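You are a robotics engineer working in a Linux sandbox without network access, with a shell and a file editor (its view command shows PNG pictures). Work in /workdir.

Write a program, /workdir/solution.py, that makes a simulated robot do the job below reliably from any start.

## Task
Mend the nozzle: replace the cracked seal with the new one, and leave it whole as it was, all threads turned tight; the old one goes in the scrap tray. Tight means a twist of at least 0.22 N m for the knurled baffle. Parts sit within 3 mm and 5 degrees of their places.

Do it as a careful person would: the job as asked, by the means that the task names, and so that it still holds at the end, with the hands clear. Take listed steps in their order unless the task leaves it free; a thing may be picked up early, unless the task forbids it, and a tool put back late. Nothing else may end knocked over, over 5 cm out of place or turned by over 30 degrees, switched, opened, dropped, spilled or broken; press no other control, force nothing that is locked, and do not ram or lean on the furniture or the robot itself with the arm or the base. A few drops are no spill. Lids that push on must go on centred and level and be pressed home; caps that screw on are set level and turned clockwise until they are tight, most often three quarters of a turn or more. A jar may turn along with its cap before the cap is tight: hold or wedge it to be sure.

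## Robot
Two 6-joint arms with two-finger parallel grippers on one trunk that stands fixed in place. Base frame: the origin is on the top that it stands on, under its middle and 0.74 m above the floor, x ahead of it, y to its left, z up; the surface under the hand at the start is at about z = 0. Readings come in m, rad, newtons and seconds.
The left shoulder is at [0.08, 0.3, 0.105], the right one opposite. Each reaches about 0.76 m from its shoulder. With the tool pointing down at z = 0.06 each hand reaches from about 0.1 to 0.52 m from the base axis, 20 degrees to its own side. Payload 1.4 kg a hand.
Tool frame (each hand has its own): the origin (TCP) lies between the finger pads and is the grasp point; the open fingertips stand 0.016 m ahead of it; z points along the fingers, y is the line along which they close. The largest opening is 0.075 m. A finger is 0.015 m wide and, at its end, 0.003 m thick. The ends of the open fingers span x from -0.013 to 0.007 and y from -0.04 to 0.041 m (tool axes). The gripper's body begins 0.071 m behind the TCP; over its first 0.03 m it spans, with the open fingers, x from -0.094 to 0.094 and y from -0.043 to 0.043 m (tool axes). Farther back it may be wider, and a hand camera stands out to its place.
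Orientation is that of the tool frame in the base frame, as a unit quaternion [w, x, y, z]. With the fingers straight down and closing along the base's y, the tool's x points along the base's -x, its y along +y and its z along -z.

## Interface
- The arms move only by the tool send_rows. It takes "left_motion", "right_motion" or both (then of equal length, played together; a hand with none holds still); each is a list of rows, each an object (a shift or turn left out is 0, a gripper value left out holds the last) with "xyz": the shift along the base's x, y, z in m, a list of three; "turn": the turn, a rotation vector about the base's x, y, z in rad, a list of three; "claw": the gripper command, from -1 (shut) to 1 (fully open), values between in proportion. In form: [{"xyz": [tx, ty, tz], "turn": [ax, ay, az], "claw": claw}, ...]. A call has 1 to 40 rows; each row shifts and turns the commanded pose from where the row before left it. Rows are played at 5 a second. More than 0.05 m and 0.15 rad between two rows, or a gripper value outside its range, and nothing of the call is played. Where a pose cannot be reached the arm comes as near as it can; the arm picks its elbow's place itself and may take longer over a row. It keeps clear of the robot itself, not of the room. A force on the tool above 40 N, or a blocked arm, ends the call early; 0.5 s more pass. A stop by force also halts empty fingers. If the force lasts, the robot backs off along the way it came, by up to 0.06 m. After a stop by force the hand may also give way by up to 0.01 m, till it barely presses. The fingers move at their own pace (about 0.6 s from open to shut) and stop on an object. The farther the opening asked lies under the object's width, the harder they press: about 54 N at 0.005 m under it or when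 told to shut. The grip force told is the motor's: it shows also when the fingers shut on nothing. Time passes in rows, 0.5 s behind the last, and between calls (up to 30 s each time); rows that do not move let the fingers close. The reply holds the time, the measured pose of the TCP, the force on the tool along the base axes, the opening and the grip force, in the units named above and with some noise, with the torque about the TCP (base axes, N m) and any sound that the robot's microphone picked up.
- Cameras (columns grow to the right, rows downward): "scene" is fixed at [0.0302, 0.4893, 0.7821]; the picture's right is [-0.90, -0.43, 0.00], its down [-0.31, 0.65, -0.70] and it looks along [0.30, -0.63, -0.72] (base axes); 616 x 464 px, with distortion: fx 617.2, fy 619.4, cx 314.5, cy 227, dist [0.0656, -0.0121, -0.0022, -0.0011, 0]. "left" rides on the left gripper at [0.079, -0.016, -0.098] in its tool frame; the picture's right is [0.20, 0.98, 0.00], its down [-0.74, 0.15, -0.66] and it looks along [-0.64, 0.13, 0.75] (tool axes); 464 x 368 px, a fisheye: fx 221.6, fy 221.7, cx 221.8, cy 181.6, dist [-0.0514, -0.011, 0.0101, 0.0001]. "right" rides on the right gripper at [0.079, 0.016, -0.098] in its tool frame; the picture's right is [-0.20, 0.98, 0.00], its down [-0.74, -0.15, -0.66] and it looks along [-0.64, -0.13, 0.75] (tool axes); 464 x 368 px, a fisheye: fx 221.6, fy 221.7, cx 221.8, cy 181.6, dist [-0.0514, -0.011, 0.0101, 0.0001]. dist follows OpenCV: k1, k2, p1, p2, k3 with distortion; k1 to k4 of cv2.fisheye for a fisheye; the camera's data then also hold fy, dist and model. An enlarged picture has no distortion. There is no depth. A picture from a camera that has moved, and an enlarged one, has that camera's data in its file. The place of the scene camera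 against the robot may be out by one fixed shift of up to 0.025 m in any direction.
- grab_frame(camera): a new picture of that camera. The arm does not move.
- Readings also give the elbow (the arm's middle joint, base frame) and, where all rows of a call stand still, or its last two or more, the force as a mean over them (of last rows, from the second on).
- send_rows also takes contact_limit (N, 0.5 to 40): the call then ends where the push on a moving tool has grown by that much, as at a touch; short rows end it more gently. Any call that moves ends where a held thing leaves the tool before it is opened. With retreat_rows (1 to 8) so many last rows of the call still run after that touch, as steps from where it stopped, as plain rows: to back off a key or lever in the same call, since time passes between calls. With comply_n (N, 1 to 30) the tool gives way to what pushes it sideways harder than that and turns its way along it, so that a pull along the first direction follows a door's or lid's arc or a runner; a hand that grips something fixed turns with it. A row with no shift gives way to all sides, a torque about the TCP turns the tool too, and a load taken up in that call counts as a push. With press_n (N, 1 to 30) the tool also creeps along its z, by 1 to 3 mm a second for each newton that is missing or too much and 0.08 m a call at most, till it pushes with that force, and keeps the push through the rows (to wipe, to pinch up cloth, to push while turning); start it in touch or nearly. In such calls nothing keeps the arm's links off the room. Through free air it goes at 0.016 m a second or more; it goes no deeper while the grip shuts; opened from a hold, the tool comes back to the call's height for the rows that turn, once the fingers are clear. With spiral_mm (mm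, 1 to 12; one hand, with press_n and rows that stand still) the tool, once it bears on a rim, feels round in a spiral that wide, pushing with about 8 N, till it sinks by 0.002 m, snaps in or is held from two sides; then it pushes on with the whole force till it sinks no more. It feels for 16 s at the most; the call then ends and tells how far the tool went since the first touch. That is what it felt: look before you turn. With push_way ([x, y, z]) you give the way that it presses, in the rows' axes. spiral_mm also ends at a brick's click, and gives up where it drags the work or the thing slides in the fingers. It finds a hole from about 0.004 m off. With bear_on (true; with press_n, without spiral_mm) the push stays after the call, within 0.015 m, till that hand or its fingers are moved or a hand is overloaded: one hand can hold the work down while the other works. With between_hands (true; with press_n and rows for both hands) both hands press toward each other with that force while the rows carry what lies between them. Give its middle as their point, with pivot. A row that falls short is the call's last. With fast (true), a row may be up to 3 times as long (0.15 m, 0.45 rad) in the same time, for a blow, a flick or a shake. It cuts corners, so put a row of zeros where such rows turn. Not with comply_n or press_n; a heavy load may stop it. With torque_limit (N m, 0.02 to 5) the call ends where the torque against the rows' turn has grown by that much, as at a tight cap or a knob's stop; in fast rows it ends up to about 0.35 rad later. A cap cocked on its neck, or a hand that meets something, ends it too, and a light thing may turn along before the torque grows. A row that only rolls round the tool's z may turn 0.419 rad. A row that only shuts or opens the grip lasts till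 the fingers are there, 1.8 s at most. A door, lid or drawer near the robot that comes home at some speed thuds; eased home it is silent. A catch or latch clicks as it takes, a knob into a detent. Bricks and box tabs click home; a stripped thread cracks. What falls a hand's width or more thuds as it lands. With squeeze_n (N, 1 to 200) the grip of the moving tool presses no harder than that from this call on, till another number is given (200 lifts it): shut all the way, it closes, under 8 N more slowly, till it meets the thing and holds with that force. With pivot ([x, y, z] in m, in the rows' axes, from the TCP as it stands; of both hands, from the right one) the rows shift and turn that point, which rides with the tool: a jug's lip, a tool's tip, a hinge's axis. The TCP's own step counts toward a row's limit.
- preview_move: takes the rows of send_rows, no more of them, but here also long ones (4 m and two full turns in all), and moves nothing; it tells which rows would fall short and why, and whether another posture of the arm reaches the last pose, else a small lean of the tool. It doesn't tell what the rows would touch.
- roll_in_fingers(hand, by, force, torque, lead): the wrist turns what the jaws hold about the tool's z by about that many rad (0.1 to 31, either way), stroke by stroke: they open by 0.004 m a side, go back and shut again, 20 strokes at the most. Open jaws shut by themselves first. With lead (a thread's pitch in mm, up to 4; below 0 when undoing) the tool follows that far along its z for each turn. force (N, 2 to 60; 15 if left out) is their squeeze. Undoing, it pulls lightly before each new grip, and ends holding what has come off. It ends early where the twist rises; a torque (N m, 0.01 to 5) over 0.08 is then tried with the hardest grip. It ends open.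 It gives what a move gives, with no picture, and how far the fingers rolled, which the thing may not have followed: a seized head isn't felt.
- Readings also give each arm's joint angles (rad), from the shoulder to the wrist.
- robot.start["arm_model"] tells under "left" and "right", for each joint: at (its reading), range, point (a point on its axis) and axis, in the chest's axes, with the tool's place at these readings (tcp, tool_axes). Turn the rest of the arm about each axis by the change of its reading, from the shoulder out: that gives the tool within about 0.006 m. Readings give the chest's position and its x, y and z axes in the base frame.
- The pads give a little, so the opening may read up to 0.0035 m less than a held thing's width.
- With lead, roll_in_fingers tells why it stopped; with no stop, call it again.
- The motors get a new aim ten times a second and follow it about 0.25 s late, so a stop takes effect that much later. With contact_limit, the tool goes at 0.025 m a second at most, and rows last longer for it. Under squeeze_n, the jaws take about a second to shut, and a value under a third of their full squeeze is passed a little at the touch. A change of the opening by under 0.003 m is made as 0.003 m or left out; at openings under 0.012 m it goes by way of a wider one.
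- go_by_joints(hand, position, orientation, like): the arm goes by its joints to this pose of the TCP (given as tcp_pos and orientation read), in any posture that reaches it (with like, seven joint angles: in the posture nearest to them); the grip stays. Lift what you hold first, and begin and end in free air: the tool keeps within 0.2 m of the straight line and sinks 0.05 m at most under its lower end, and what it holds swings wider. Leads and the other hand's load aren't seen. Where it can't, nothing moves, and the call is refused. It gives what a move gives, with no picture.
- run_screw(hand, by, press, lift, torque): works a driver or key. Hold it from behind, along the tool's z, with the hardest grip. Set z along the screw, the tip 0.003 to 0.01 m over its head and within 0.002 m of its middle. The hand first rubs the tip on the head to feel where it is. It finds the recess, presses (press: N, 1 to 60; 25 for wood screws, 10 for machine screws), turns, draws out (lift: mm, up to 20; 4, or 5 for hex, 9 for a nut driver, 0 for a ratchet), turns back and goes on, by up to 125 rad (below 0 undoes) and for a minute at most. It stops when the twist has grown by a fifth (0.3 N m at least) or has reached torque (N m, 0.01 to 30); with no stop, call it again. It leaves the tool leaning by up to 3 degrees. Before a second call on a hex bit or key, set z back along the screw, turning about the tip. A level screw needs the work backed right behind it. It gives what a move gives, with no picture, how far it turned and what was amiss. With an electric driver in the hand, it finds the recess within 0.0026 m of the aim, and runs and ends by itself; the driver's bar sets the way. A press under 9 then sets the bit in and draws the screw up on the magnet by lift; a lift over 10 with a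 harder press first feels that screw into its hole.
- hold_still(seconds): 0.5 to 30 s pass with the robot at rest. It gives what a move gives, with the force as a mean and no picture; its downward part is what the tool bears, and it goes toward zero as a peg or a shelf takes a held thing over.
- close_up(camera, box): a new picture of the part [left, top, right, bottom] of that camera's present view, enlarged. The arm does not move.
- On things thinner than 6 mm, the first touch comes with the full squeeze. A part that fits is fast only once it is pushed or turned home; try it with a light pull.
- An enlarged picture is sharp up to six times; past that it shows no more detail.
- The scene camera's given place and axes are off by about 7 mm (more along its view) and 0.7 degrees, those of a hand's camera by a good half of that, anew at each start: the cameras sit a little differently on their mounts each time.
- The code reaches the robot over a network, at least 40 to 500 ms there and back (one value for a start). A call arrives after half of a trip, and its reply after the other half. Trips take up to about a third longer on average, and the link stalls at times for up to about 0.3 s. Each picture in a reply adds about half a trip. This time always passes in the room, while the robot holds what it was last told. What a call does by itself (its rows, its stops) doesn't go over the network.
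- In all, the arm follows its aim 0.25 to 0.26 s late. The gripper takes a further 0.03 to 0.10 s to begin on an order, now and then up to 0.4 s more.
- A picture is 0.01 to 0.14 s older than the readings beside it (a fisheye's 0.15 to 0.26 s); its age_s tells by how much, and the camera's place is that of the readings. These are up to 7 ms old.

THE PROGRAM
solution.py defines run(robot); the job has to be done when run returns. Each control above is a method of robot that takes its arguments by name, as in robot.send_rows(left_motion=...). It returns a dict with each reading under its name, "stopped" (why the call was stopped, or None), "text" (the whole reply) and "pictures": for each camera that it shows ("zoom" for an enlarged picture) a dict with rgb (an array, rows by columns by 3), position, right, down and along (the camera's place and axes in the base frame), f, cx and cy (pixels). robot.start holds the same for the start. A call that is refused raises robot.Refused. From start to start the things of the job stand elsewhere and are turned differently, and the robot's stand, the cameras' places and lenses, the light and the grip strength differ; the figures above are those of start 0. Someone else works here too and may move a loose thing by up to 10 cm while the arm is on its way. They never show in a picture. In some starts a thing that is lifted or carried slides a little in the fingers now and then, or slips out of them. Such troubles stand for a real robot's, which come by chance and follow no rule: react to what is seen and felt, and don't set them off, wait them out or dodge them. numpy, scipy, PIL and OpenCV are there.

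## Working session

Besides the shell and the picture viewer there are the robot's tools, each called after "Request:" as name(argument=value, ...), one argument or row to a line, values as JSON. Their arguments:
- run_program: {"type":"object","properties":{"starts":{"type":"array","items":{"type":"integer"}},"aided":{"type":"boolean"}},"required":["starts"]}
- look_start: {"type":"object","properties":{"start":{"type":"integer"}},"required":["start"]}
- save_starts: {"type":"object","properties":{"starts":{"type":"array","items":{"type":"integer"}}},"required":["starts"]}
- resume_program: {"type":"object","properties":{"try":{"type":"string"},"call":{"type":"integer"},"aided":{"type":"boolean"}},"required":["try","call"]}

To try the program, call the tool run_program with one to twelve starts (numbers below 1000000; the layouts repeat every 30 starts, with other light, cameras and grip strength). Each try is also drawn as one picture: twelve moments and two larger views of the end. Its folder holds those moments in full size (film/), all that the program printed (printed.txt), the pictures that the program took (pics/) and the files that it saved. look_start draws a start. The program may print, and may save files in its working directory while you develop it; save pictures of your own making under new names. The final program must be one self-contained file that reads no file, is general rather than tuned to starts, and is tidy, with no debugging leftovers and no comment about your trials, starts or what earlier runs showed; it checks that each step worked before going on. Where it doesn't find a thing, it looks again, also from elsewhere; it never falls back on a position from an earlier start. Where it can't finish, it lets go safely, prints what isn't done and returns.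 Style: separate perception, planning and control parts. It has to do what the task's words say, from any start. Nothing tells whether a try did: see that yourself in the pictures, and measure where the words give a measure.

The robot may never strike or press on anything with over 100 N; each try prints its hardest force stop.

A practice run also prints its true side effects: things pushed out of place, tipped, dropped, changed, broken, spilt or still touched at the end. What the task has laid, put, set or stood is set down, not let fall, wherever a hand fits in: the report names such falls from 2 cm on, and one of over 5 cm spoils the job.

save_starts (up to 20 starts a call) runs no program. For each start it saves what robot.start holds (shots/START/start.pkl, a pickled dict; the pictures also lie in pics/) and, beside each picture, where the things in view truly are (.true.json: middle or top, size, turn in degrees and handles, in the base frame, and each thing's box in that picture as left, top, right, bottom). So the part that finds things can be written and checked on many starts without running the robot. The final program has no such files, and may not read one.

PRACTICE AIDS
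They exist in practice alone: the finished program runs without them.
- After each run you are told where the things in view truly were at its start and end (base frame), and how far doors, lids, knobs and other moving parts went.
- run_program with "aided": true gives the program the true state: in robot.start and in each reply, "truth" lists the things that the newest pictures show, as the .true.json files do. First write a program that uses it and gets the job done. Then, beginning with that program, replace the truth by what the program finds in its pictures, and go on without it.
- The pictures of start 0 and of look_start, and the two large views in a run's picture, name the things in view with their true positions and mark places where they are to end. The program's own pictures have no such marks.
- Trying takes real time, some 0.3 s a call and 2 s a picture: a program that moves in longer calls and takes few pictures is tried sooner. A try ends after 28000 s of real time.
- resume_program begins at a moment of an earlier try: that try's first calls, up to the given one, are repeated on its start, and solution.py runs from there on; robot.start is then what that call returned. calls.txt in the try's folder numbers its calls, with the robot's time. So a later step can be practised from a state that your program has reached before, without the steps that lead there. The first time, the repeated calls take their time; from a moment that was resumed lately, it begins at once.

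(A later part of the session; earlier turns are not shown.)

```bash
cd /workdir && f(){ sed 's/tilt\[[^]]*\] //' | cut -c1-160; }; echo 145; awk '/>>>> dropped ..toothed/{f=1} f' runs/039_start145/dev.txt | grep ">>>>\|!!\|fit #.* 0.[6-9]" | grep -v nozzle | f | head -40; echo; awk '/== put_on new seal/{f=1} f' runs/039_start145/dev.txt | f | head -14
```

```text
145
[141  295.1] >>>> dropped ('toothed ring', 'take off the toothed ring')
[142  301.1] !! set_down the toothed ring is not between the fingers gap 0.0
[153  326.6]    fit #37 toothed ring 0.67 [ 565.9 -317.6   16.8] yaw -45 T62 true[ 65. -33.  -4.] yaw -29.0 tilt 90
[167  351.3]    fit #43 toothed ring 0.82 [ 456.6 -236.4   11. ] yaw -45 T66 true[ 65. -33.  -4.] yaw -29.0 tilt 90
[174  365.9]    fit #46 toothed ring 0.47 [ 384.2 -313.4   -3.7] yaw 0 T1 true[ 65. -33.  -4.] yaw -29.0 tilt 90
[178  378.0]    fit #48 toothed ring 0.81 [ 518.4 -354.6   37.8] yaw 135 T118 true[ 65. -33.  -4.] yaw -29.0 tilt 90
[181  388.1]    fit #49 toothed ring 0.77 [ 496.  -341.9   61. ] yaw 135 T126 true[ 65. -33.  -4.] yaw -29.0 tilt 90
[185  390.8]    fit #51 toothed ring 0.93 [ 557.9 -284.1    9.9] yaw -135 T115 true[ 65. -33.  -4.] yaw -29.0 tilt 90
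[195  406.0]    fit #55 toothed ring 0.46 [ 383.5 -312.7   -3.9] yaw 0 T1 true[ 65. -33.  -4.] yaw -29.0 tilt 90
[213  455.5]    fit #63 toothed ring 0.62 [ 552.6 -305.6   19.3] yaw 45 T67 true[ 65. -33.  -4.] yaw -29.0 tilt 90
[245  538.8]    fit #76 toothed ring 0.76 [ 583.7 -301.9   12.6] yaw 45 T64 true[ 65. -33.  -5.] yaw -29.0 tilt 90
[252  551.6]    fit #79 toothed ring 0.77 [ 495.6 -244.2   16.5] yaw 45 T64 true[ 65. -33.  -5.] yaw -28.0 tilt 90
[277  596.8]    fit #86 toothed ring 0.78 [ 386.8 -313.3   47.6] yaw 180 T179 true[ 65. -33.  -5.] yaw -28.0 tilt 90
[298  646.5] !! set_down the toothed ring is not where it was set down gap 0.0659
[315  691.7]    fit #97 toothed ring 0.57 [245.  -14.4  11.2] yaw 180 T179 true[ 65. -33.  -5.] yaw -28.0 tilt 90
[321  706.7]    fit #99 toothed ring 0.75 [248.7  -8.3  15.3] yaw -180 T179 true[ 65. -33.  -5.] yaw -28.0 tilt 90
[326  714.4]    fit #100 toothed ring 0.80 [246.9  -5.5  55.1] yaw -180 T179 true[ 65. -33.  -5.] yaw -28.0 tilt 90
[337  742.6]    fit #101 toothed ring 0.61 [255.7  15.8  59.9] yaw -121 T89 true[ 65. -33.  -5.] yaw -28.0 tilt 90
[349  774.1]    fit #103 pattern sleeve 0.85 [ 318.6 -127.8   60.7] yaw -46 T1 true[ 315. -131.   62.] yaw -45.0 tilt 0
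[355  783.3]    fit #105 pattern sleeve 0.89 [ 319.7 -125.4  126.2] yaw 34 T1 true[ 317. -129.  127.] yaw -45.0 tilt 1
[363  795.1]    fit #106 pattern sleeve 0.91 [ 225.7 -217.3    0.6] yaw 30 T1 true[ 227. -221.    0.] yaw -48.0 tilt 0
[373  810.6]    fit #109 flow ring 0.85 [ 316.7 -127.9  125.1] yaw 34 T0 true[ 315. -131.  125.] yaw -45.0 tilt 0
[375  814.0] >>>> dropped ('flow ring', 'take off the flow ring')
[376  820.0] !! set_down the flow ring is not between the fingers gap 0.0
[387  837.3]    fit #115 flow ring 0.82 [ 331.  -227.8   17. ] yaw -112 T174 true[ 330. -228.   -1.] yaw -9.0 tilt 174
[391  846.6] !! pick_up the flow ring is no longer where it was gap 0.0698
[405  881.9]    fit #123 flow ring 0.83 [ 330.5 -227.2   16.4] yaw -112 T174 true[ 330. -228.   -1.] yaw -9.0 tilt 174
[411  893.8] !! pick_up the flow ring is no longer where it was gap 0.0698
[428  933.3]    fit #133 flow ring 0.83 [ 330.2 -226.6   16.8] yaw -112 T174 true[ 330. -228.   -1.] yaw -9.0 tilt 174
[432  942.9] !! pick_up the flow ring is no longer where it was gap 0.0698
[446  982.5]    fit #141 flow ring 0.83 [ 330.  -227.    16.9] yaw -112 T174 true[ 330. -228.   -1.] yaw -9.0 tilt 174
[452  994.4] !! pick_up the flow ring is no longer where it was gap 0.0698
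[469 1034.0]    fit #151 flow ring 0.83 [ 330.  -227.1   16.9] yaw -112 T174 true[ 330. -228.   -1.] yaw -9.0 tilt 174
[473 1043.4] !! pick_up the flow ring is no longer where it was gap 0.0698
[487 1075.3]    fit #159 flow ring 0.82 [ 330.1 -226.9   17.1] yaw -112 T174 true[ 330. -228.   -1.] yaw -9.0 tilt 174
[502 1098.4]    fit #162 flow ring 0.70 [ 333.  -228.5   45.5] yaw -112 T175 true[ 333. -231.   28.] yaw -8.0 tilt 175
[510 1115.0]    fit #163 flow ring 0.78 [229.7  92.4  20.4] yaw 45 T179 true[226.  84.   0.] yaw -31.0 tilt 180
[513 1124.0]    fit #164 scrap tray 0.85 [ 486.1 -297.3   -0.3] yaw 134 T2 true[ 488. -297.    0.] yaw -45.0 tilt 0
[516 1129.8]    fit #165 cracked seal 0.78 [ 317.4 -129.1   35.7] yaw -46 T0 true[ 314. -132.   36.] yaw -45.0 tilt 0
[526 1144.7]    fit #167 cracked seal 0.92 [ 322.8 -124.9  120.9] yaw 34 T1 true[ 320. -128.  120.] yaw -42.0 tilt 2

[539 1161.3] == put_on new seal
[539 1161.3] == pick_up new seal
[543 1168.9]    fit #171 new seal 0.00 [ 331.7 -257.5   -0.7] yaw -0 T0 true[239. -17.   0.] yaw -107.0 tilt 0
[543 1168.9] !! pick_up the new seal is no longer where it was gap 0.063
[543 1168.9] == get_clear new seal
[545 1172.8] == put_on new seal
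[548 1177.7]    fit #173 nozzle 0.69 [ 317.7 -127.7   -0.3] yaw -46 T0 
[548 1177.7]    fit #173 new seal 0.10 [ 317.4 -128.1   99.2] yaw -46 T0 true[239. -17.   0.] yaw -107.0 tilt 0
[549 1177.7]    fit #174 new seal 0.23 [ 309.1 -137.1   94.4] yaw 45 T40 true[239. -17.   0.] yaw -107.0 tilt 0
[550 1177.7] == find new seal
[554 1192.5]    fit #177 new seal 0.88 [242.9 -12.3   0.8] yaw -0 T0 true[239. -17.   0.] yaw -107.0 tilt 0
[561 1200.3]    fit #180 new seal 0.88 [242.5 -11.4   0.5] yaw 0 T0 true[239. -17.   0.] yaw -107.0 tilt 0
[565 1202.9]    fit #182 new seal 0.87 [243.4 -12.4   0.6] yaw -0 T0 true[239. -17.   0.] yaw -107.0 tilt 0
[572 1209.2]    fit #185 new seal 0.85 [243.4 -11.7   0.6] yaw -0 T0 true[239. -17.   0.] yaw -107.0 tilt 0
```

```bash
cd /workdir && f(){ sed 's/tilt\[[^]]*\] //' | cut -c1-160; }; echo 146; awk '/>>>> dropped ..toothed/{f=1} f' runs/039_start146/dev.txt | grep ">>>>\|!!\|fit #.* 0.[6-9]" | grep -v nozzle | f | head -16; echo 148; awk '/>>>> dropped ..knurled baffle., .put/{f=1} f' runs/039_start148/dev.txt | grep -v "==" | f | head -12; echo 150;  awk '/>>>>/{f=1} f' runs/039_start150/dev.txt | grep -v "==" | f | head -14
```

```text
146
[102  211.2] >>>> dropped ('toothed ring', 'take off the toothed ring')
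[103  217.2] !! set_down the toothed ring is not between the fingers gap 0.0
[121  265.0]    fit #28 toothed ring 0.64 [347.5  46.9  -2.2] yaw 180 T179 true[687. 741.  -6.] yaw -107.0 tilt 90
[125  278.8] !! pick_up the toothed ring is no longer where it was gap 0.0659
[152  361.8]    fit #42 toothed ring 0.69 [101.9 220.7  33.7] yaw 0 T78 true[687. 741.  -6.] yaw -107.0 tilt 90
[175  427.9]    fit #53 toothed ring 0.77 [ 281.6 -391.    32.9] yaw 180 T107 true[687. 741.  -6.] yaw -107.0 tilt 90
[178  438.4]    fit #54 toothed ring 0.40 [ 287.8 -391.6   42.6] yaw 180 T114 true[687. 741.  -6.] yaw -107.0 tilt 90
[198  485.9]    fit #62 toothed ring 0.78 [ 277.1 -323.    15.2] yaw 0 T64 true[687. 741.  -6.] yaw -107.0 tilt 90
[233  574.8]    fit #77 toothed ring 0.59 [ 270.5 -397.    24.9] yaw -0 T65 true[687. 741.  -6.] yaw -107.0 tilt 90
[264  655.5] !! find the arm was stopped on its way gap 0.0659
[288  710.8]    fit #98 toothed ring 0.78 [ 263.6 -308.1   15.9] yaw -90 T92 true[687. 741.  -6.] yaw -107.0 tilt 90
[291  720.5]    fit #99 toothed ring 0.27 [ 262.2 -305.1   20.9] yaw 85 T90 true[687. 741.  -6.] yaw -107.0 tilt 90
[313  770.7]    fit #109 toothed ring 0.65 [ 281.  -396.9   34.6] yaw 180 T107 true[687. 741.  -6.] yaw -107.0 tilt 90
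[316  780.6]    fit #110 toothed ring 0.43 [ 288.  -392.2   42.2] yaw 180 T114 true[687. 741.  -6.] yaw -107.0 tilt 90
[368  898.8]    fit #131 toothed ring 0.60 [ 270.2 -398.1   25.8] yaw -0 T66 true[687. 741.  -6.] yaw -107.0 tilt 90
[391  947.4]    fit #139 toothed ring 0.44 [ 672.4 -379.8    5.4] yaw 180 T36 true[687. 741.  -6.] yaw -107.0 tilt 90
148
[419  847.1] >>>> dropped ('knurled baffle', 'put on the knurled baffle')
[420  852.1] !! slide_on the knurled baffle is not between the fingers gap 0.0
[425  857.7]    fit #103 nozzle 0.43 [ 231.3 -112.9   -0.2] yaw -90 T0 
[425  857.7]    fit #103 knurled baffle 0.20 [ 231.3 -112.8  106.2] yaw -90 T0 true[130. 747.  -4.] yaw 12.0 tilt 148
[426  857.7]    fit #104 knurled baffle 0.65 [ 229.9 -115.5   95.2] yaw 68 T3 true[130. 747.  -4.] yaw 12.0 tilt 148
[430  877.3]    fit #105 knurled baffle 0.22 [ 218.3 -124.1   98.9] yaw 68 T2 true[130. 747.  -4.] yaw 12.0 tilt 148
[430  877.3] !! pick_up the knurled baffle is no longer where it was gap 0.0549
[435  882.8]    fit #107 nozzle 0.49 [ 231.  -113.    -0.1] yaw -91 T0 
[435  882.8]    fit #107 knurled baffle 0.18 [ 230.6 -114.   107.4] yaw -91 T1 true[130. 747.  -4.] yaw 12.0 tilt 148
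[436  882.8]    fit #108 knurled baffle 0.65 [ 229.7 -115.5   95.3] yaw 67 T3 true[130. 747.  -4.] yaw 12.0 tilt 148
[461  939.6] !! find the knurled baffle was not found gap 0.0549
[466  949.3]    fit #119 nozzle 0.51 [ 231.1 -112.9    0.2] yaw -90 T0 
150
[ 80  175.8] >>>> dropped ('knurled baffle', 'take off the knurled baffle')
[ 81  180.2] !! set_down the knurled baffle is not between the fingers gap 0.0
[ 86  187.7]    fit #17 nozzle 0.51 [283.6 -63.6  -0.6] yaw -90 T0 
[ 86  187.7]    fit #17 knurled baffle 0.23 [284.2 -63.6  97.7] yaw -90 T1 true[246. -89.  -2.] yaw -18.0 tilt 49
[ 87  187.7]    fit #18 knurled baffle 0.66 [278.3 -64.3  93.5] yaw 44 T7 true[246. -89.  -2.] yaw -18.0 tilt 49
[ 92  203.3]    fit #21 knurled baffle 0.49 [248.6 -86.8  13.8] yaw -158 T21 true[246. -89.  -2.] yaw -18.0 tilt 49
[ 96  214.1]    fit #23 knurled baffle 0.51 [ 260.5 -100.8   23.1] yaw -61 T92 true[246. -89.  -2.] yaw -18.0 tilt 49
[ 99  226.3]    fit #24 knurled baffle 0.29 [ 252.4 -107.2   25.2] yaw -59 T93 true[246. -89.  -2.] yaw -18.0 tilt 49
[103  229.6]    fit #26 knurled baffle 0.49 [252.5 -85.4   4.7] yaw -157 T23 true[246. -89.  -2.] yaw -18.0 tilt 49
[110  245.2]    fit #29 knurled baffle 0.53 [222.9 -78.5  35.9] yaw -0 T78 true[246. -89.  -2.] yaw -18.0 tilt 49
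[113  256.8]    fit #30 knurled baffle 0.38 [211.6 -79.2  39.9] yaw -0 T69 true[246. -89.  -2.] yaw -18.0 tilt 49
[117  259.6]    fit #32 knurled baffle 0.50 [250.8 -83.1   6. ] yaw -112 T24 true[246. -89.  -2.] yaw -18.0 tilt 49
[124  273.4]    fit #35 knurled baffle 0.53 [226.9 -74.2  25. ] yaw 0 T80 true[246. -89.  -2.] yaw -18.0 tilt 49
[127  284.3]    fit #36 knurled baffle 0.41 [214.3 -72.2  36.8] yaw 1 T70 true[246. -89.  -2.] yaw -18.0 tilt 49
```

```bash
cd /workdir; ls; wc -l src/*.py; diff -rq src bak/src_v5; cat mk.sh
```

```text
__pycache__
bak
dev
mk.sh
pics
runs
shots
solution.py
src
start0
tmp
  127 src/a_geometry.py
  119 src/b_shapes.py
  156 src/c_fit.py
   99 src/d_search.py
  170 src/e_things.py
  177 src/f_reach.py
  225 src/g_plan.py
  161 src/h_arm.py
  215 src/i_eyes.py
  310 src/j_job.py
 1759 total
Files src/d_search.py and bak/src_v5/d_search.py differ
Files src/e_things.py and bak/src_v5/e_things.py differ
Files src/g_plan.py and bak/src_v5/g_plan.py differ
Files src/h_arm.py and bak/src_v5/h_arm.py differ
Files src/i_eyes.py and bak/src_v5/i_eyes.py differ
#!/bin/bash
cd /workdir; cat src/*.py dev/wrap.py "$@" > solution.py; python3 -m py_compile solution.py
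```

```bash
cd /workdir; cat src/i_eyes.py
```

```text
# ======================================================================================
# Control, part 2: looking about
# ======================================================================================

SURE = 0.45
EDGE_ON = 0.15  # a ring that faces the camera less than this looks like any two straight edges
LOOKING_HEIGHT = 0.15
RESTING_TILTS = (0, 180, 20, 160, 90, 64)  # degrees: flat, propped on something, on a rim, on the sleeve's cone
LOOKOUTS = [(0.21, 0.3, 8), (0.21, 1.1, 8), (0.21, -0.5, 8), (0.17, 0.7, 0), (0.17, -0.1, 0), (0.17, 1.35, 0),
            (0.17, -0.9, 0), (0.26, 0.7, 25), (0.26, -0.1, 25), (0.26, 1.3, 25), (0.26, -0.9, 25), (0.21, -1.6, 8)]
NOZZLE_VIEWS = [(-0.04, 0.165, 0), (-0.02, 0.16, -1), (-0.02, 0.16, 1), (-0.10, 0.10, 0), (0, 0.15, 0)]


class Eyes:
    """Takes the camera where it is needed and keeps the bench up to date with what it shows."""

    def __init__(self, arm, bench, planner):
        self.arm, self.bench, self.planner = arm, bench, planner
        self.calibration, self.reach = arm.calibration, arm.reach

    def lookouts(self):
        """Wide pictures, from one lookout after another."""
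        for radius, bearing, lean in LOOKOUTS:
            goal = self.reach.leaned(hand_at(polar(self.reach.base, radius, bearing, 0.19), bearing, lean * DEG))
            if self.planner.has_room(goal):
                self.arm.travel(goal)
                yield self.arm.look()

    def survey(self):
        """Calibrate the arm on its own fingers and on the nozzle, and find the other things."""
        self.find_nozzle()
        self.learn_from_nozzle()
        lookouts = self.lookouts()
        views = list(itertools.islice(lookouts, 3))
        leaflet, strength = find_board(views, LEAFLET_WIDTH, LEAFLET_LEAN, self.bench.nozzle[:3, 3])
        if strength > 0.2:
            self.bench.leaflet = leaflet
        for thing in (TRAY, NEW_SEAL):
            self.find(thing, views)

    def learn_from_fingers(self):
        arm, predict = self.arm, self.calibration.fingers_seen
        view = arm.look(apply(arm.tool, np.vstack([beside(FINGER[:5], arm.opening, side) for side in (-1, 1)])), True)
        expected, spread = self.calibration.expect(predict)
        fit = fit_around(view, fingers_shape(arm.opening), view.pose @ expected, spread, 0.007, enough=0.85)
        if fit.score > SURE:
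            self.calibration.learn(predict, fit)
        return fit.score > SURE

    def find_nozzle(self):
        fingers_known = False
        for view in self.lookouts():
            fingers_known = fingers_known or self.learn_from_fingers()
            view.pose = self.arm.camera
            starts = [upright(p, yaw) for p in likely_places(view, NOZZLE, 1.0, 2) for yaw in TURNS]
            spread = spread_of(0.03, 0.015, 3 * DEG, 0.2)
            fit = best_of((Fit(view, NOZZLE.shape, start, spread, 0.012) for start in starts), 0.7)
            if fingers_known and fit and fit.score > 0.55:
                self.calibration.first_nozzle = upright(fit.place[:3, 3] * [1, 1, 0], heading(fit.place[:3, 0]))
                self.calibration.learn(self.calibration.nozzle_seen(self.arm.read, self.arm.q), fit)
                self.bench.nozzle = self.calibration.nozzle()
                return
        raise Trouble("the nozzle was not found")

    def learn_from_nozzle(self):
        good = 0
        for back, height, roll in NOZZLE_VIEWS:
            bearing = self.reach.bearing(self.bench.nozzle)
            goal = hand_at(polar(self.bench.nozzle[:3, 3], back, bearing, height), bearing + roll)
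            self.arm.travel(self.reach.leaned(goal))
            fit = self.fit_nozzle(self.nozzle_picture(), WORN_STACK, 0.008)
            if fit.score > SURE:
                self.calibration.learn(self.calibration.nozzle_seen(self.arm.read, self.arm.q), fit)
                self.bench.nozzle, good = self.calibration.nozzle(), good + 1
        if good < 3:
            raise Trouble("the nozzle could not be measured")

    def nozzle_picture(self):
        points = [corners(self.bench.nozzle, 0.07, 0.05, 0, 0), corners(self.bench.nozzle, 0.02, 0.02, 0.1, 0.125)]
        if self.arm.load:
            points.append(self.outline_of(self.arm.load, self.arm.tool @ self.arm.held))
        return self.arm.look(np.vstack(points))

    def outline_of(self, thing, place, margin=0.0):
        return corners(place, thing.radius + margin, thing.radius + margin, -margin / 2, thing.height + margin / 2)

    def load_cover(self):
        return [(self.arm.load.shape, self.arm.tool @ self.arm.held)] if self.arm.load else []

    def nozzle_cover(self):
        return [(nozzle_shape(self.bench.stack), self.bench.nozzle)]

    def fit_nozzle(self, view, stack, step=0.003):
        expected, spread = self.calibration.expect(self.calibration.nozzle_seen(self.arm.read, self.arm.q))
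        return fit_around(view, nozzle_shape(stack), view.pose @ expected, spread, step, 2, 0.65, self.load_cover())

    def see_load(self, view=None):
        """Measure where the held part sits between the fingers: it may have slid or swung there."""
        arm, part = self.arm, self.arm.load
        view = view or arm.look(self.outline_of(part, arm.tool @ arm.held, 0.005))
        middle = shift(*part.middle(arm.held))
        slides = sorted(itertools.product((0, -0.004, 0.004, -0.008, 0.008), repeat=2), key=np.linalg.norm)
        starts = (arm.tool @ middle @ pose(rot(Y * swing * DEG), (x, 0, z)) @ inv(middle) @ arm.held
                  for swing in (0, -12, 12, -24, 24) for x, z in slides)
        fit = best_of((Fit(view, part.shape, start, spread_of(0.003, 0.003, 3 * DEG)) for start in starts), 0.7)
        if fit.score > SURE:
            arm.held = inv(arm.tool) @ fit.place

    def see_nozzle(self):
        """The nozzle's place as it looks from here; a held part is measured in the same picture."""
        view = self.nozzle_picture()
        if self.arm.load:
            self.see_load(view)
        fit = self.fit_nozzle(view, self.bench.stack)
        if fit.score < 0.4:
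            raise Trouble("the nozzle cannot be made out")
        return fit.place

    def on_stem(self, part):
        """Go to look at the stem: the nozzle's place, and this part's as the uppermost on it or None."""
        below = [other for other in self.bench.stack if other is not part]
        self.arm.travel(self.reach.leaned(self.planner.on_axis(self.bench.nozzle, LOOKING_HEIGHT) @ FINGERS_DOWN))
        view = self.nozzle_picture()
        nozzle = self.fit_nozzle(view, below + [part]).place
        seat, cover = nozzle @ shift(z=part.seat), [(Shape([Lathe(STEM)]), nozzle)] * (part is not BAFFLE)
        starts = (seat @ shift(z=z) for z in np.arange(0, STUD_TOP + 0.002 - part.seat, 0.004))
        spread = spread_of(0.001, 0.004, DEG)
        fit = best_of((Fit(view, part.shape, start, spread, cover=cover) for start in starts), 0.7)
        if part is FLOW_RING and fit.score < 0.7:  # black on black: it is there if it hides the seal
            seal, spread = below[-1], spread_of(0.001, 0.002, DEG)
            bare = Fit(view, seal.shape, nozzle @ shift(z=seal.seat), spread, cover=cover).score >= 0.35
            return nozzle, None if bare else seat
        there = fit.score > 0.6 or fit.score > SURE and looks_agree(view, part, fit.place)
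        return nozzle, fit.place if there else None

    def keep(self, thing, fit):
        """Keep a loose thing's place if the fit is good and not a fit to something else. Tells whether it was."""
        self.bench.places.pop(thing, None)
        if fit.score > SURE and self.bench.gap(thing.middle(fit.place)) > -2 * MM:
            self.bench.places[thing] = fit.place
        return thing in self.bench.places

    def see(self, thing, guess, span=0.012):
        """Measure a loose thing near this place from where the hand is. Tells whether it is there."""
        view, cover = self.arm.look(self.outline_of(thing, guess, span + 0.005)), self.load_cover()
        if thing is TRAY:
            guesses = (guess @ upright((0, 0, 0), turn) for turn in np.arange(0, 180, 15) * DEG)
            spread = spread_of(span, 0.0015, 0.6 * DEG, 0.15)
            fits = (fit_around(view, thing.shape, turned, spread, 0.007, cover=cover) for turned in guesses)
            return self.keep(thing, best_of(fits, 0.7))
        return self.keep(thing, fit_part(view, thing, guess, span, cover))

    def see_any_way_up(self, part, spot):
        """Tells whether a part rests near this spot; how it lies is measured too."""
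        patches = likely_places(self.arm.look(), part, np.linalg.norm(TABLE - spot, axis=-1) < 0.03, 1)
        if not patches or apart(patches[0], self.arm.camera[:3, 3]) > 0.3:
            return False
        view = self.arm.look(self.outline_of(part, upright(patches[0]), 0.025))
        guesses = (part.resting(attitude, patches[0]) for attitude in attitudes(*RESTING_TILTS))
        fit = fit_any_way_up(view, part, guesses, 0.022, self.nozzle_cover())
        if fit.score > SURE and abs(facing(fit)) < EDGE_ON:
            aside = 0.09 * np.sign(facing(fit)) * unit(fit.place[:3, 2] * [1, 1, 0])
            self.arm.travel(self.planner.lookout(shift(*aside) @ fit.place))
            view = self.arm.look(self.outline_of(part, fit.place, 0.015))
            fit = fit_part(view, part, fit.place, 0.008, self.nozzle_cover())
        plain = fit.evidence > (10 if lies_flat(fit.place) else 25) and abs(facing(fit)) > EDGE_ON
        return plain and self.keep(part, fit)

    def find(self, thing, views=()):
        """Look for a loose thing, in these pictures first, and measure its place from nearby."""
        bench = self.bench
        bench.places.pop(thing, None)
        weight = bench.chances(thing) * (np.linalg.norm(TABLE - self.reach.base, axis=-1) < 0.68)
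        for view in itertools.chain(views, self.lookouts()):
            if bench.leaflet is not None:
                view.block(apply(bench.board(), [(0, y * LEAFLET_WIDTH / 2, z * LEAFLET_LENGTH)
                                                 for y, z in ((-1, 0), (1, 0), (1, 1), (-1, 1))]))
            for spot in likely_places(view, thing, weight):
                guess = upright(spot, heading(spot - self.reach.base))
                self.arm.travel(self.planner.lookout(guess))
                if self.see(thing, guess, 0.02) if thing is TRAY else self.see_any_way_up(thing, spot):
                    return
                weight = weight * (np.linalg.norm(TABLE - spot, axis=-1) > 0.012)
        raise Trouble(f"the {thing.name} was not found")

    def visit(self, thing):
        """Go to see a loose thing where it was last, and look for it if it has gone."""
        if thing in self.bench.places:
            self.arm.travel(self.planner.lookout(self.bench.places[thing]))
            if self.see(thing, self.bench.places[thing]):
                return
        self.find(thing, [self.arm.look()])

    def see_cocked(self, part):
        """Tells whether a part hangs askew on the top of the stem."""
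        top = apply(self.bench.nozzle, Z * STEM_TOP)
        view = self.arm.look(self.outline_of(part, upright(top), 0.025))
        guesses = (pose(attitude[:3, :3], top + Z * height) @ shift(z=-part.height / 2)
                   for attitude in attitudes(15, 35, 145, 165) for height in (0, part.height))
        fit = fit_any_way_up(view, part, guesses, 0.014, self.nozzle_cover())
        if fit.score > 0.6 and fit.evidence > 35 and np.linalg.norm(part.middle(fit.place) - top - Z * 0.01) < 0.025:
            self.bench.places[part] = fit.place
        return part in self.bench.places

    def locate(self, part):
        """Look for a part whose place is not known: on the stem, and else on the table."""
        bench = self.bench
        if part not in bench.stack and part not in bench.places:
            views = [self.arm.look()]
            if self.on_stem(part)[1] is not None:
                bench.stack.append(part)
            elif not self.see_cocked(part):
                self.find(part, views + [self.arm.look()])
```

```bash
cd /workdir; cat src/e_things.py
```

```text
# ======================================================================================
# Perception, part 4: the things of the job
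# ======================================================================================

class Thing:
    """Something that is looked for: at first by a patch of its looks, with this radius and at this
    level over the table, then by its outline."""

    def __init__(self, name, shape, likeness, radius, height, level):
        self.name, self.shape, self.likeness = name, shape, likeness
        self.radius, self.height, self.level = radius, height, level

    def middle(self, place):
        return apply(place, Z * self.height / 2)


class Part(Thing):
    """One round part of the stack. Its frame has its origin in the middle of its foot. seat is the
    foot's height in the nozzle, squeeze the force that it is gripped with, and thread the last bit
    of the way to its seat, which it goes by being screwed. It is gripped at its waist."""

    def __init__(self, name, likeness, seat, squeeze, profile, thread=0.0):
        self.corners = np.array([c[:2] for c in profile]) * MM
        radius, height = self.corners.max(0)
        super().__init__(name, Shape([Lathe(profile)]), likeness, radius, height, 0.6 * height)
        self.seat, self.squeeze, self.profile, self.thread = seat, squeeze, profile, thread
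        self.waist = self.corners[self.corners[:, 0] == radius, 1].mean()
        self.opening = min(2 * radius + 0.018, FULL_OPENING)

    def lowest(self, place):
        return place[2, 3] + (self.corners @ [-np.sin(tilt_of(place)), place[2, 2]]).min()

    def resting(self, turned, spot):
        """The part's pose when it is turned so and has its middle over a spot that it rests on."""
        place = pose(turned[:3, :3], spot) @ shift(z=-self.height / 2)
        return shift(z=spot[2] - self.lowest(place)) @ place

    def turned_over(self, place):
        return place @ shift(z=self.height) @ FINGERS_DOWN


def seal_profile(cue):
    return [(15.65, 1, cue), (22.5, 0, cue), (22.5, 10, cue), (21.5, 11, cue), (15.65, 11, ANY)]


FULL_OPENING = 0.075
STEM_TOP, STUD_TOP, PITCH = 0.104, 0.118, 1.25 * MM
TRAY_SIZE, TRAY_FLOOR, TRAY_TAPER = np.array([0.13, 0.10, 0.03]), 0.004, 0.0035
LEAFLET_WIDTH, LEAFLET_LENGTH, LEAFLET_LEAN = 0.42, 0.3, 26 * DEG

OLD_SEAL = Part("cracked seal", tinted(29, 6, 0.4), 0.036, 12, seal_profile(ANY))
NEW_SEAL = Part("new seal", tinted(140, 20, 0.55), 0.036, 12, seal_profile(GREEN))
FLOW_RING = Part("flow ring", black, 0.047, 20, [
    (15.7, 1, DARK), (26, 0, DARK), (26, 12, DARK), (23, 15, DARK), (15.7, 15, ANY)])
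SLEEVE = Part("pattern sleeve", tinted(17, 8, 0.7), 0.062, 20, [
    (15.7, 0.8, ANY), (22, 0, ANY), (22, 9.8, None), (24.8, 9.8, ORANGE), (28.7, 13.8, ORANGE),
    (28.7, 29.9, ORANGE), (26.7, 32, ORANGE), (15.7, 32, ANY)])
TOOTHED_RING = Part("toothed ring", rough, 0.094, 20, [
    (15.7, 1, ANY), (24, 0, ANY), (24, 8, None), (19.2, 8, None), (19.2, 12, ANY), (15.7, 12, ANY)])
BAFFLE = Part("knurled baffle", brass, 0.106, 30, [
    (0, 1, None), (4, 1, None), (5, 0, ANY), (18.5, 0.3, GOLD), (18.5, 13.8, ANY), (16.5, 16, ANY),
    (0, 16, None)], thread=0.005)
WORN_STACK = [OLD_SEAL, FLOW_RING, SLEEVE, TOOTHED_RING, BAFFLE]
MENDED_STACK = [NEW_SEAL, FLOW_RING, SLEEVE, TOOTHED_RING, BAFFLE]

BODY = [(0, 4, None), (27.4, 4, None), (27.4, 12.5, None), (24, 12.5, None), (24, 36, None), (0, 36, None)]
STEM = [(0, 36, None), (15, 36, ANY), (15, 102, ANY), (13, 104, ANY), (3.9, 104, None), (3.9, 118, None),
        (0, 118, None)]


def nozzle_shape(stack):
    """The bolted plate, red bail, body and stem with these parts on it; x runs along the black grip."""
    edges = []
    for s in (-1, 1):
        edges += [edge((-0.068, s * 0.048, 0.002), (0.068, s * 0.048, 0.002), s * Y, DARK, 36, 0.002),
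                  edge((s * 0.068, -0.048, 0.002), (s * 0.068, 0.048, 0.002), s * X, DARK, 26, 0.002),
                  edge((-0.06, -0.025, 0.0162), (-0.06, 0.025, 0.0162), s * X, RED, 14, 0.0047)]
        edges += [edge((-0.05, s * 0.033, 0.0176), (-0.01, s * 0.033, 0.023), q * Y, RED, 12, 0.0047)
                  for q in (-1, 1)]
    lathes = [Lathe(part.profile, part.seat) for part in stack] + [Lathe(BODY), Lathe(STEM)]
    return Shape(lathes, edges, [((0.02, -0.012, 0.008), (0.113, 0.012, 0.033))])


def tray_shape():
    """The outer edges of the tray's rim and of its narrower foot."""
    edges = []
    for s, (z, inset) in itertools.product((-1, 1), ((0.0, TRAY_TAPER), (TRAY_SIZE[2], 0.0))):
        x, y = TRAY_SIZE[:2] / 2 - inset
        edges += [edge((0.012 - x, s * y, z), (x - 0.012, s * y, z), s * Y, RED, 24),
                  edge((s * x, 0.012 - y, z), (s * x, y - 0.012, z), s * X, RED, 18)]
    x, y = TRAY_SIZE[:2] / 2 - TRAY_TAPER - 0.5 * MM
    return Shape(edges=edges, boxes=[((-x, -y, 0.0), (x, y, TRAY_SIZE[2] - MM))])


NOZZLE = Thing("nozzle", nozzle_shape(WORN_STACK), SLEEVE.likeness, SLEEVE.radius, 0.122, 0.083)
TRAY = Thing("scrap tray", tray_shape(), tinted(-2, 10, 0.65), 0.07, TRAY_SIZE[2], 0.015)

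# A finger's outline: (x, distance from its pad, z) in the tool frame.
FINGER = np.array([(-40, 1.45, -23.4), (-6.3, -0.14, 14.6), (6.5, 0.06, 16), (6.5, 2.9, 16),
                   (6.8, 7.6, -11.6), (7, 15, -30)]) * MM
FINGER_ROOT = np.array([(7, 36, -57), (-5, 0, -58), (-50, 0, -45)]) * MM


def beside(points, opening, side):
    return (points + Y * opening / 2) * [1, side, 1]


def fingers_shape(opening):
    edges = []
    for s in (-1, 1):
        root, heel, tip, nail, knee, back = beside(FINGER, opening, s)
        edges += [edge(root, heel, -s * Y, DARK, 16), edge(heel, tip, -s * Y, DARK, 7)[:-1],
                  edge(tip, nail, X + Z, DARK, 5)[1:-1], edge(nail, knee, s * Y, DARK, 14),
                  edge(knee, back, s * Y, DARK, 10)]
    return Shape(edges=edges)


def attitudes(*tilts):
    return [pose(rot(Z * yaw) @ rot(Y * tilt * DEG))
            for tilt in tilts for yaw in np.arange(16 if tilt % 180 else 1) * np.pi / 8]


def fit_part(view, part, guess, span, cover=()):
    """The best fit of a part that lies much as guessed, but up to span away."""
    spread = spread_of(span, 0.003, 0.6 * DEG) if lies_flat(guess) else spread_of(0.008, 0.008, 10 * DEG)
    starts = likely_shifts(view, part.shape, guess, span, 5 if lies_flat(guess) else 2)
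    return best_of((Fit(view, part.shape, guess, spread, 2 * MM, start, cover) for start in starts), 0.8)


def facing(fit):
    """How squarely the camera sees a part's top (1) or its foot (-1)."""
    return -unit(fit.in_camera[:3, 3]) @ fit.in_camera[:3, 2]


def looks_agree(view, part, place):
    """Whether the near half of a part's top has the looks of that part."""
    eye = (inv(place) @ view.pose)[:3, 3]
    arc = [polar((0, 0), part.radius - 4 * MM, heading(eye) + turn, part.height) for turn in np.linspace(-1.5, 1.5, 13)]
    uv = view.pixels(apply(inv(view.pose) @ place, arc))
    u, v = uv[view.shows(uv)].round().astype(int).T
    return part.likeness(view)[v, u].sum() > 0.25 * len(arc)


def teeth_agree(view, place):
    """Whether the face of the toothed ring that the camera sees is rippled or plain, as this place has it."""
    from_top = (inv(place) @ view.pose)[2, 3] > 0
    circle = [polar((0, 0), 0.0215, turn, 0.011 * from_top) for turn in np.arange(0, 360, 2) * DEG]
    grey = view.colours(view.pixels(apply(inv(view.pose) @ place, circle)))[:, 1]
    return from_top == (np.linalg.norm(np.fft.rfft(grey)[14:60]) > 0.015 * grey.sum())


def fit_any_way_up(view, part, guesses, span, cover):
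    """The best fit of a part from guesses at how it lies. Lying flat and on its foot is thought likelier."""
    def merit(fit):
        return fit.evidence + 12 * lies_flat(fit.place) + 3 * fit.place[2, 2]

    fits = []
    for guess in guesses:
        fits.append(fit_part(view, part, guess, span if lies_flat(guess) else 0.7 * span, cover))
        best = max(fits, key=merit)
        if len(fits) > 1 and best.score > 0.7 and lies_flat(best.place):
            break
    twins = best, fit_part(view, part, part.turned_over(best.place), 4 * MM, cover)
    return max(twins, key=lambda fit: merit(fit) + 60 * (part is TOOTHED_RING and teeth_agree(view, fit.place)))


def corners(place, x, y, low, high):
    return apply(place, list(itertools.product((-x, x), (-y, y), (low, high))))
```

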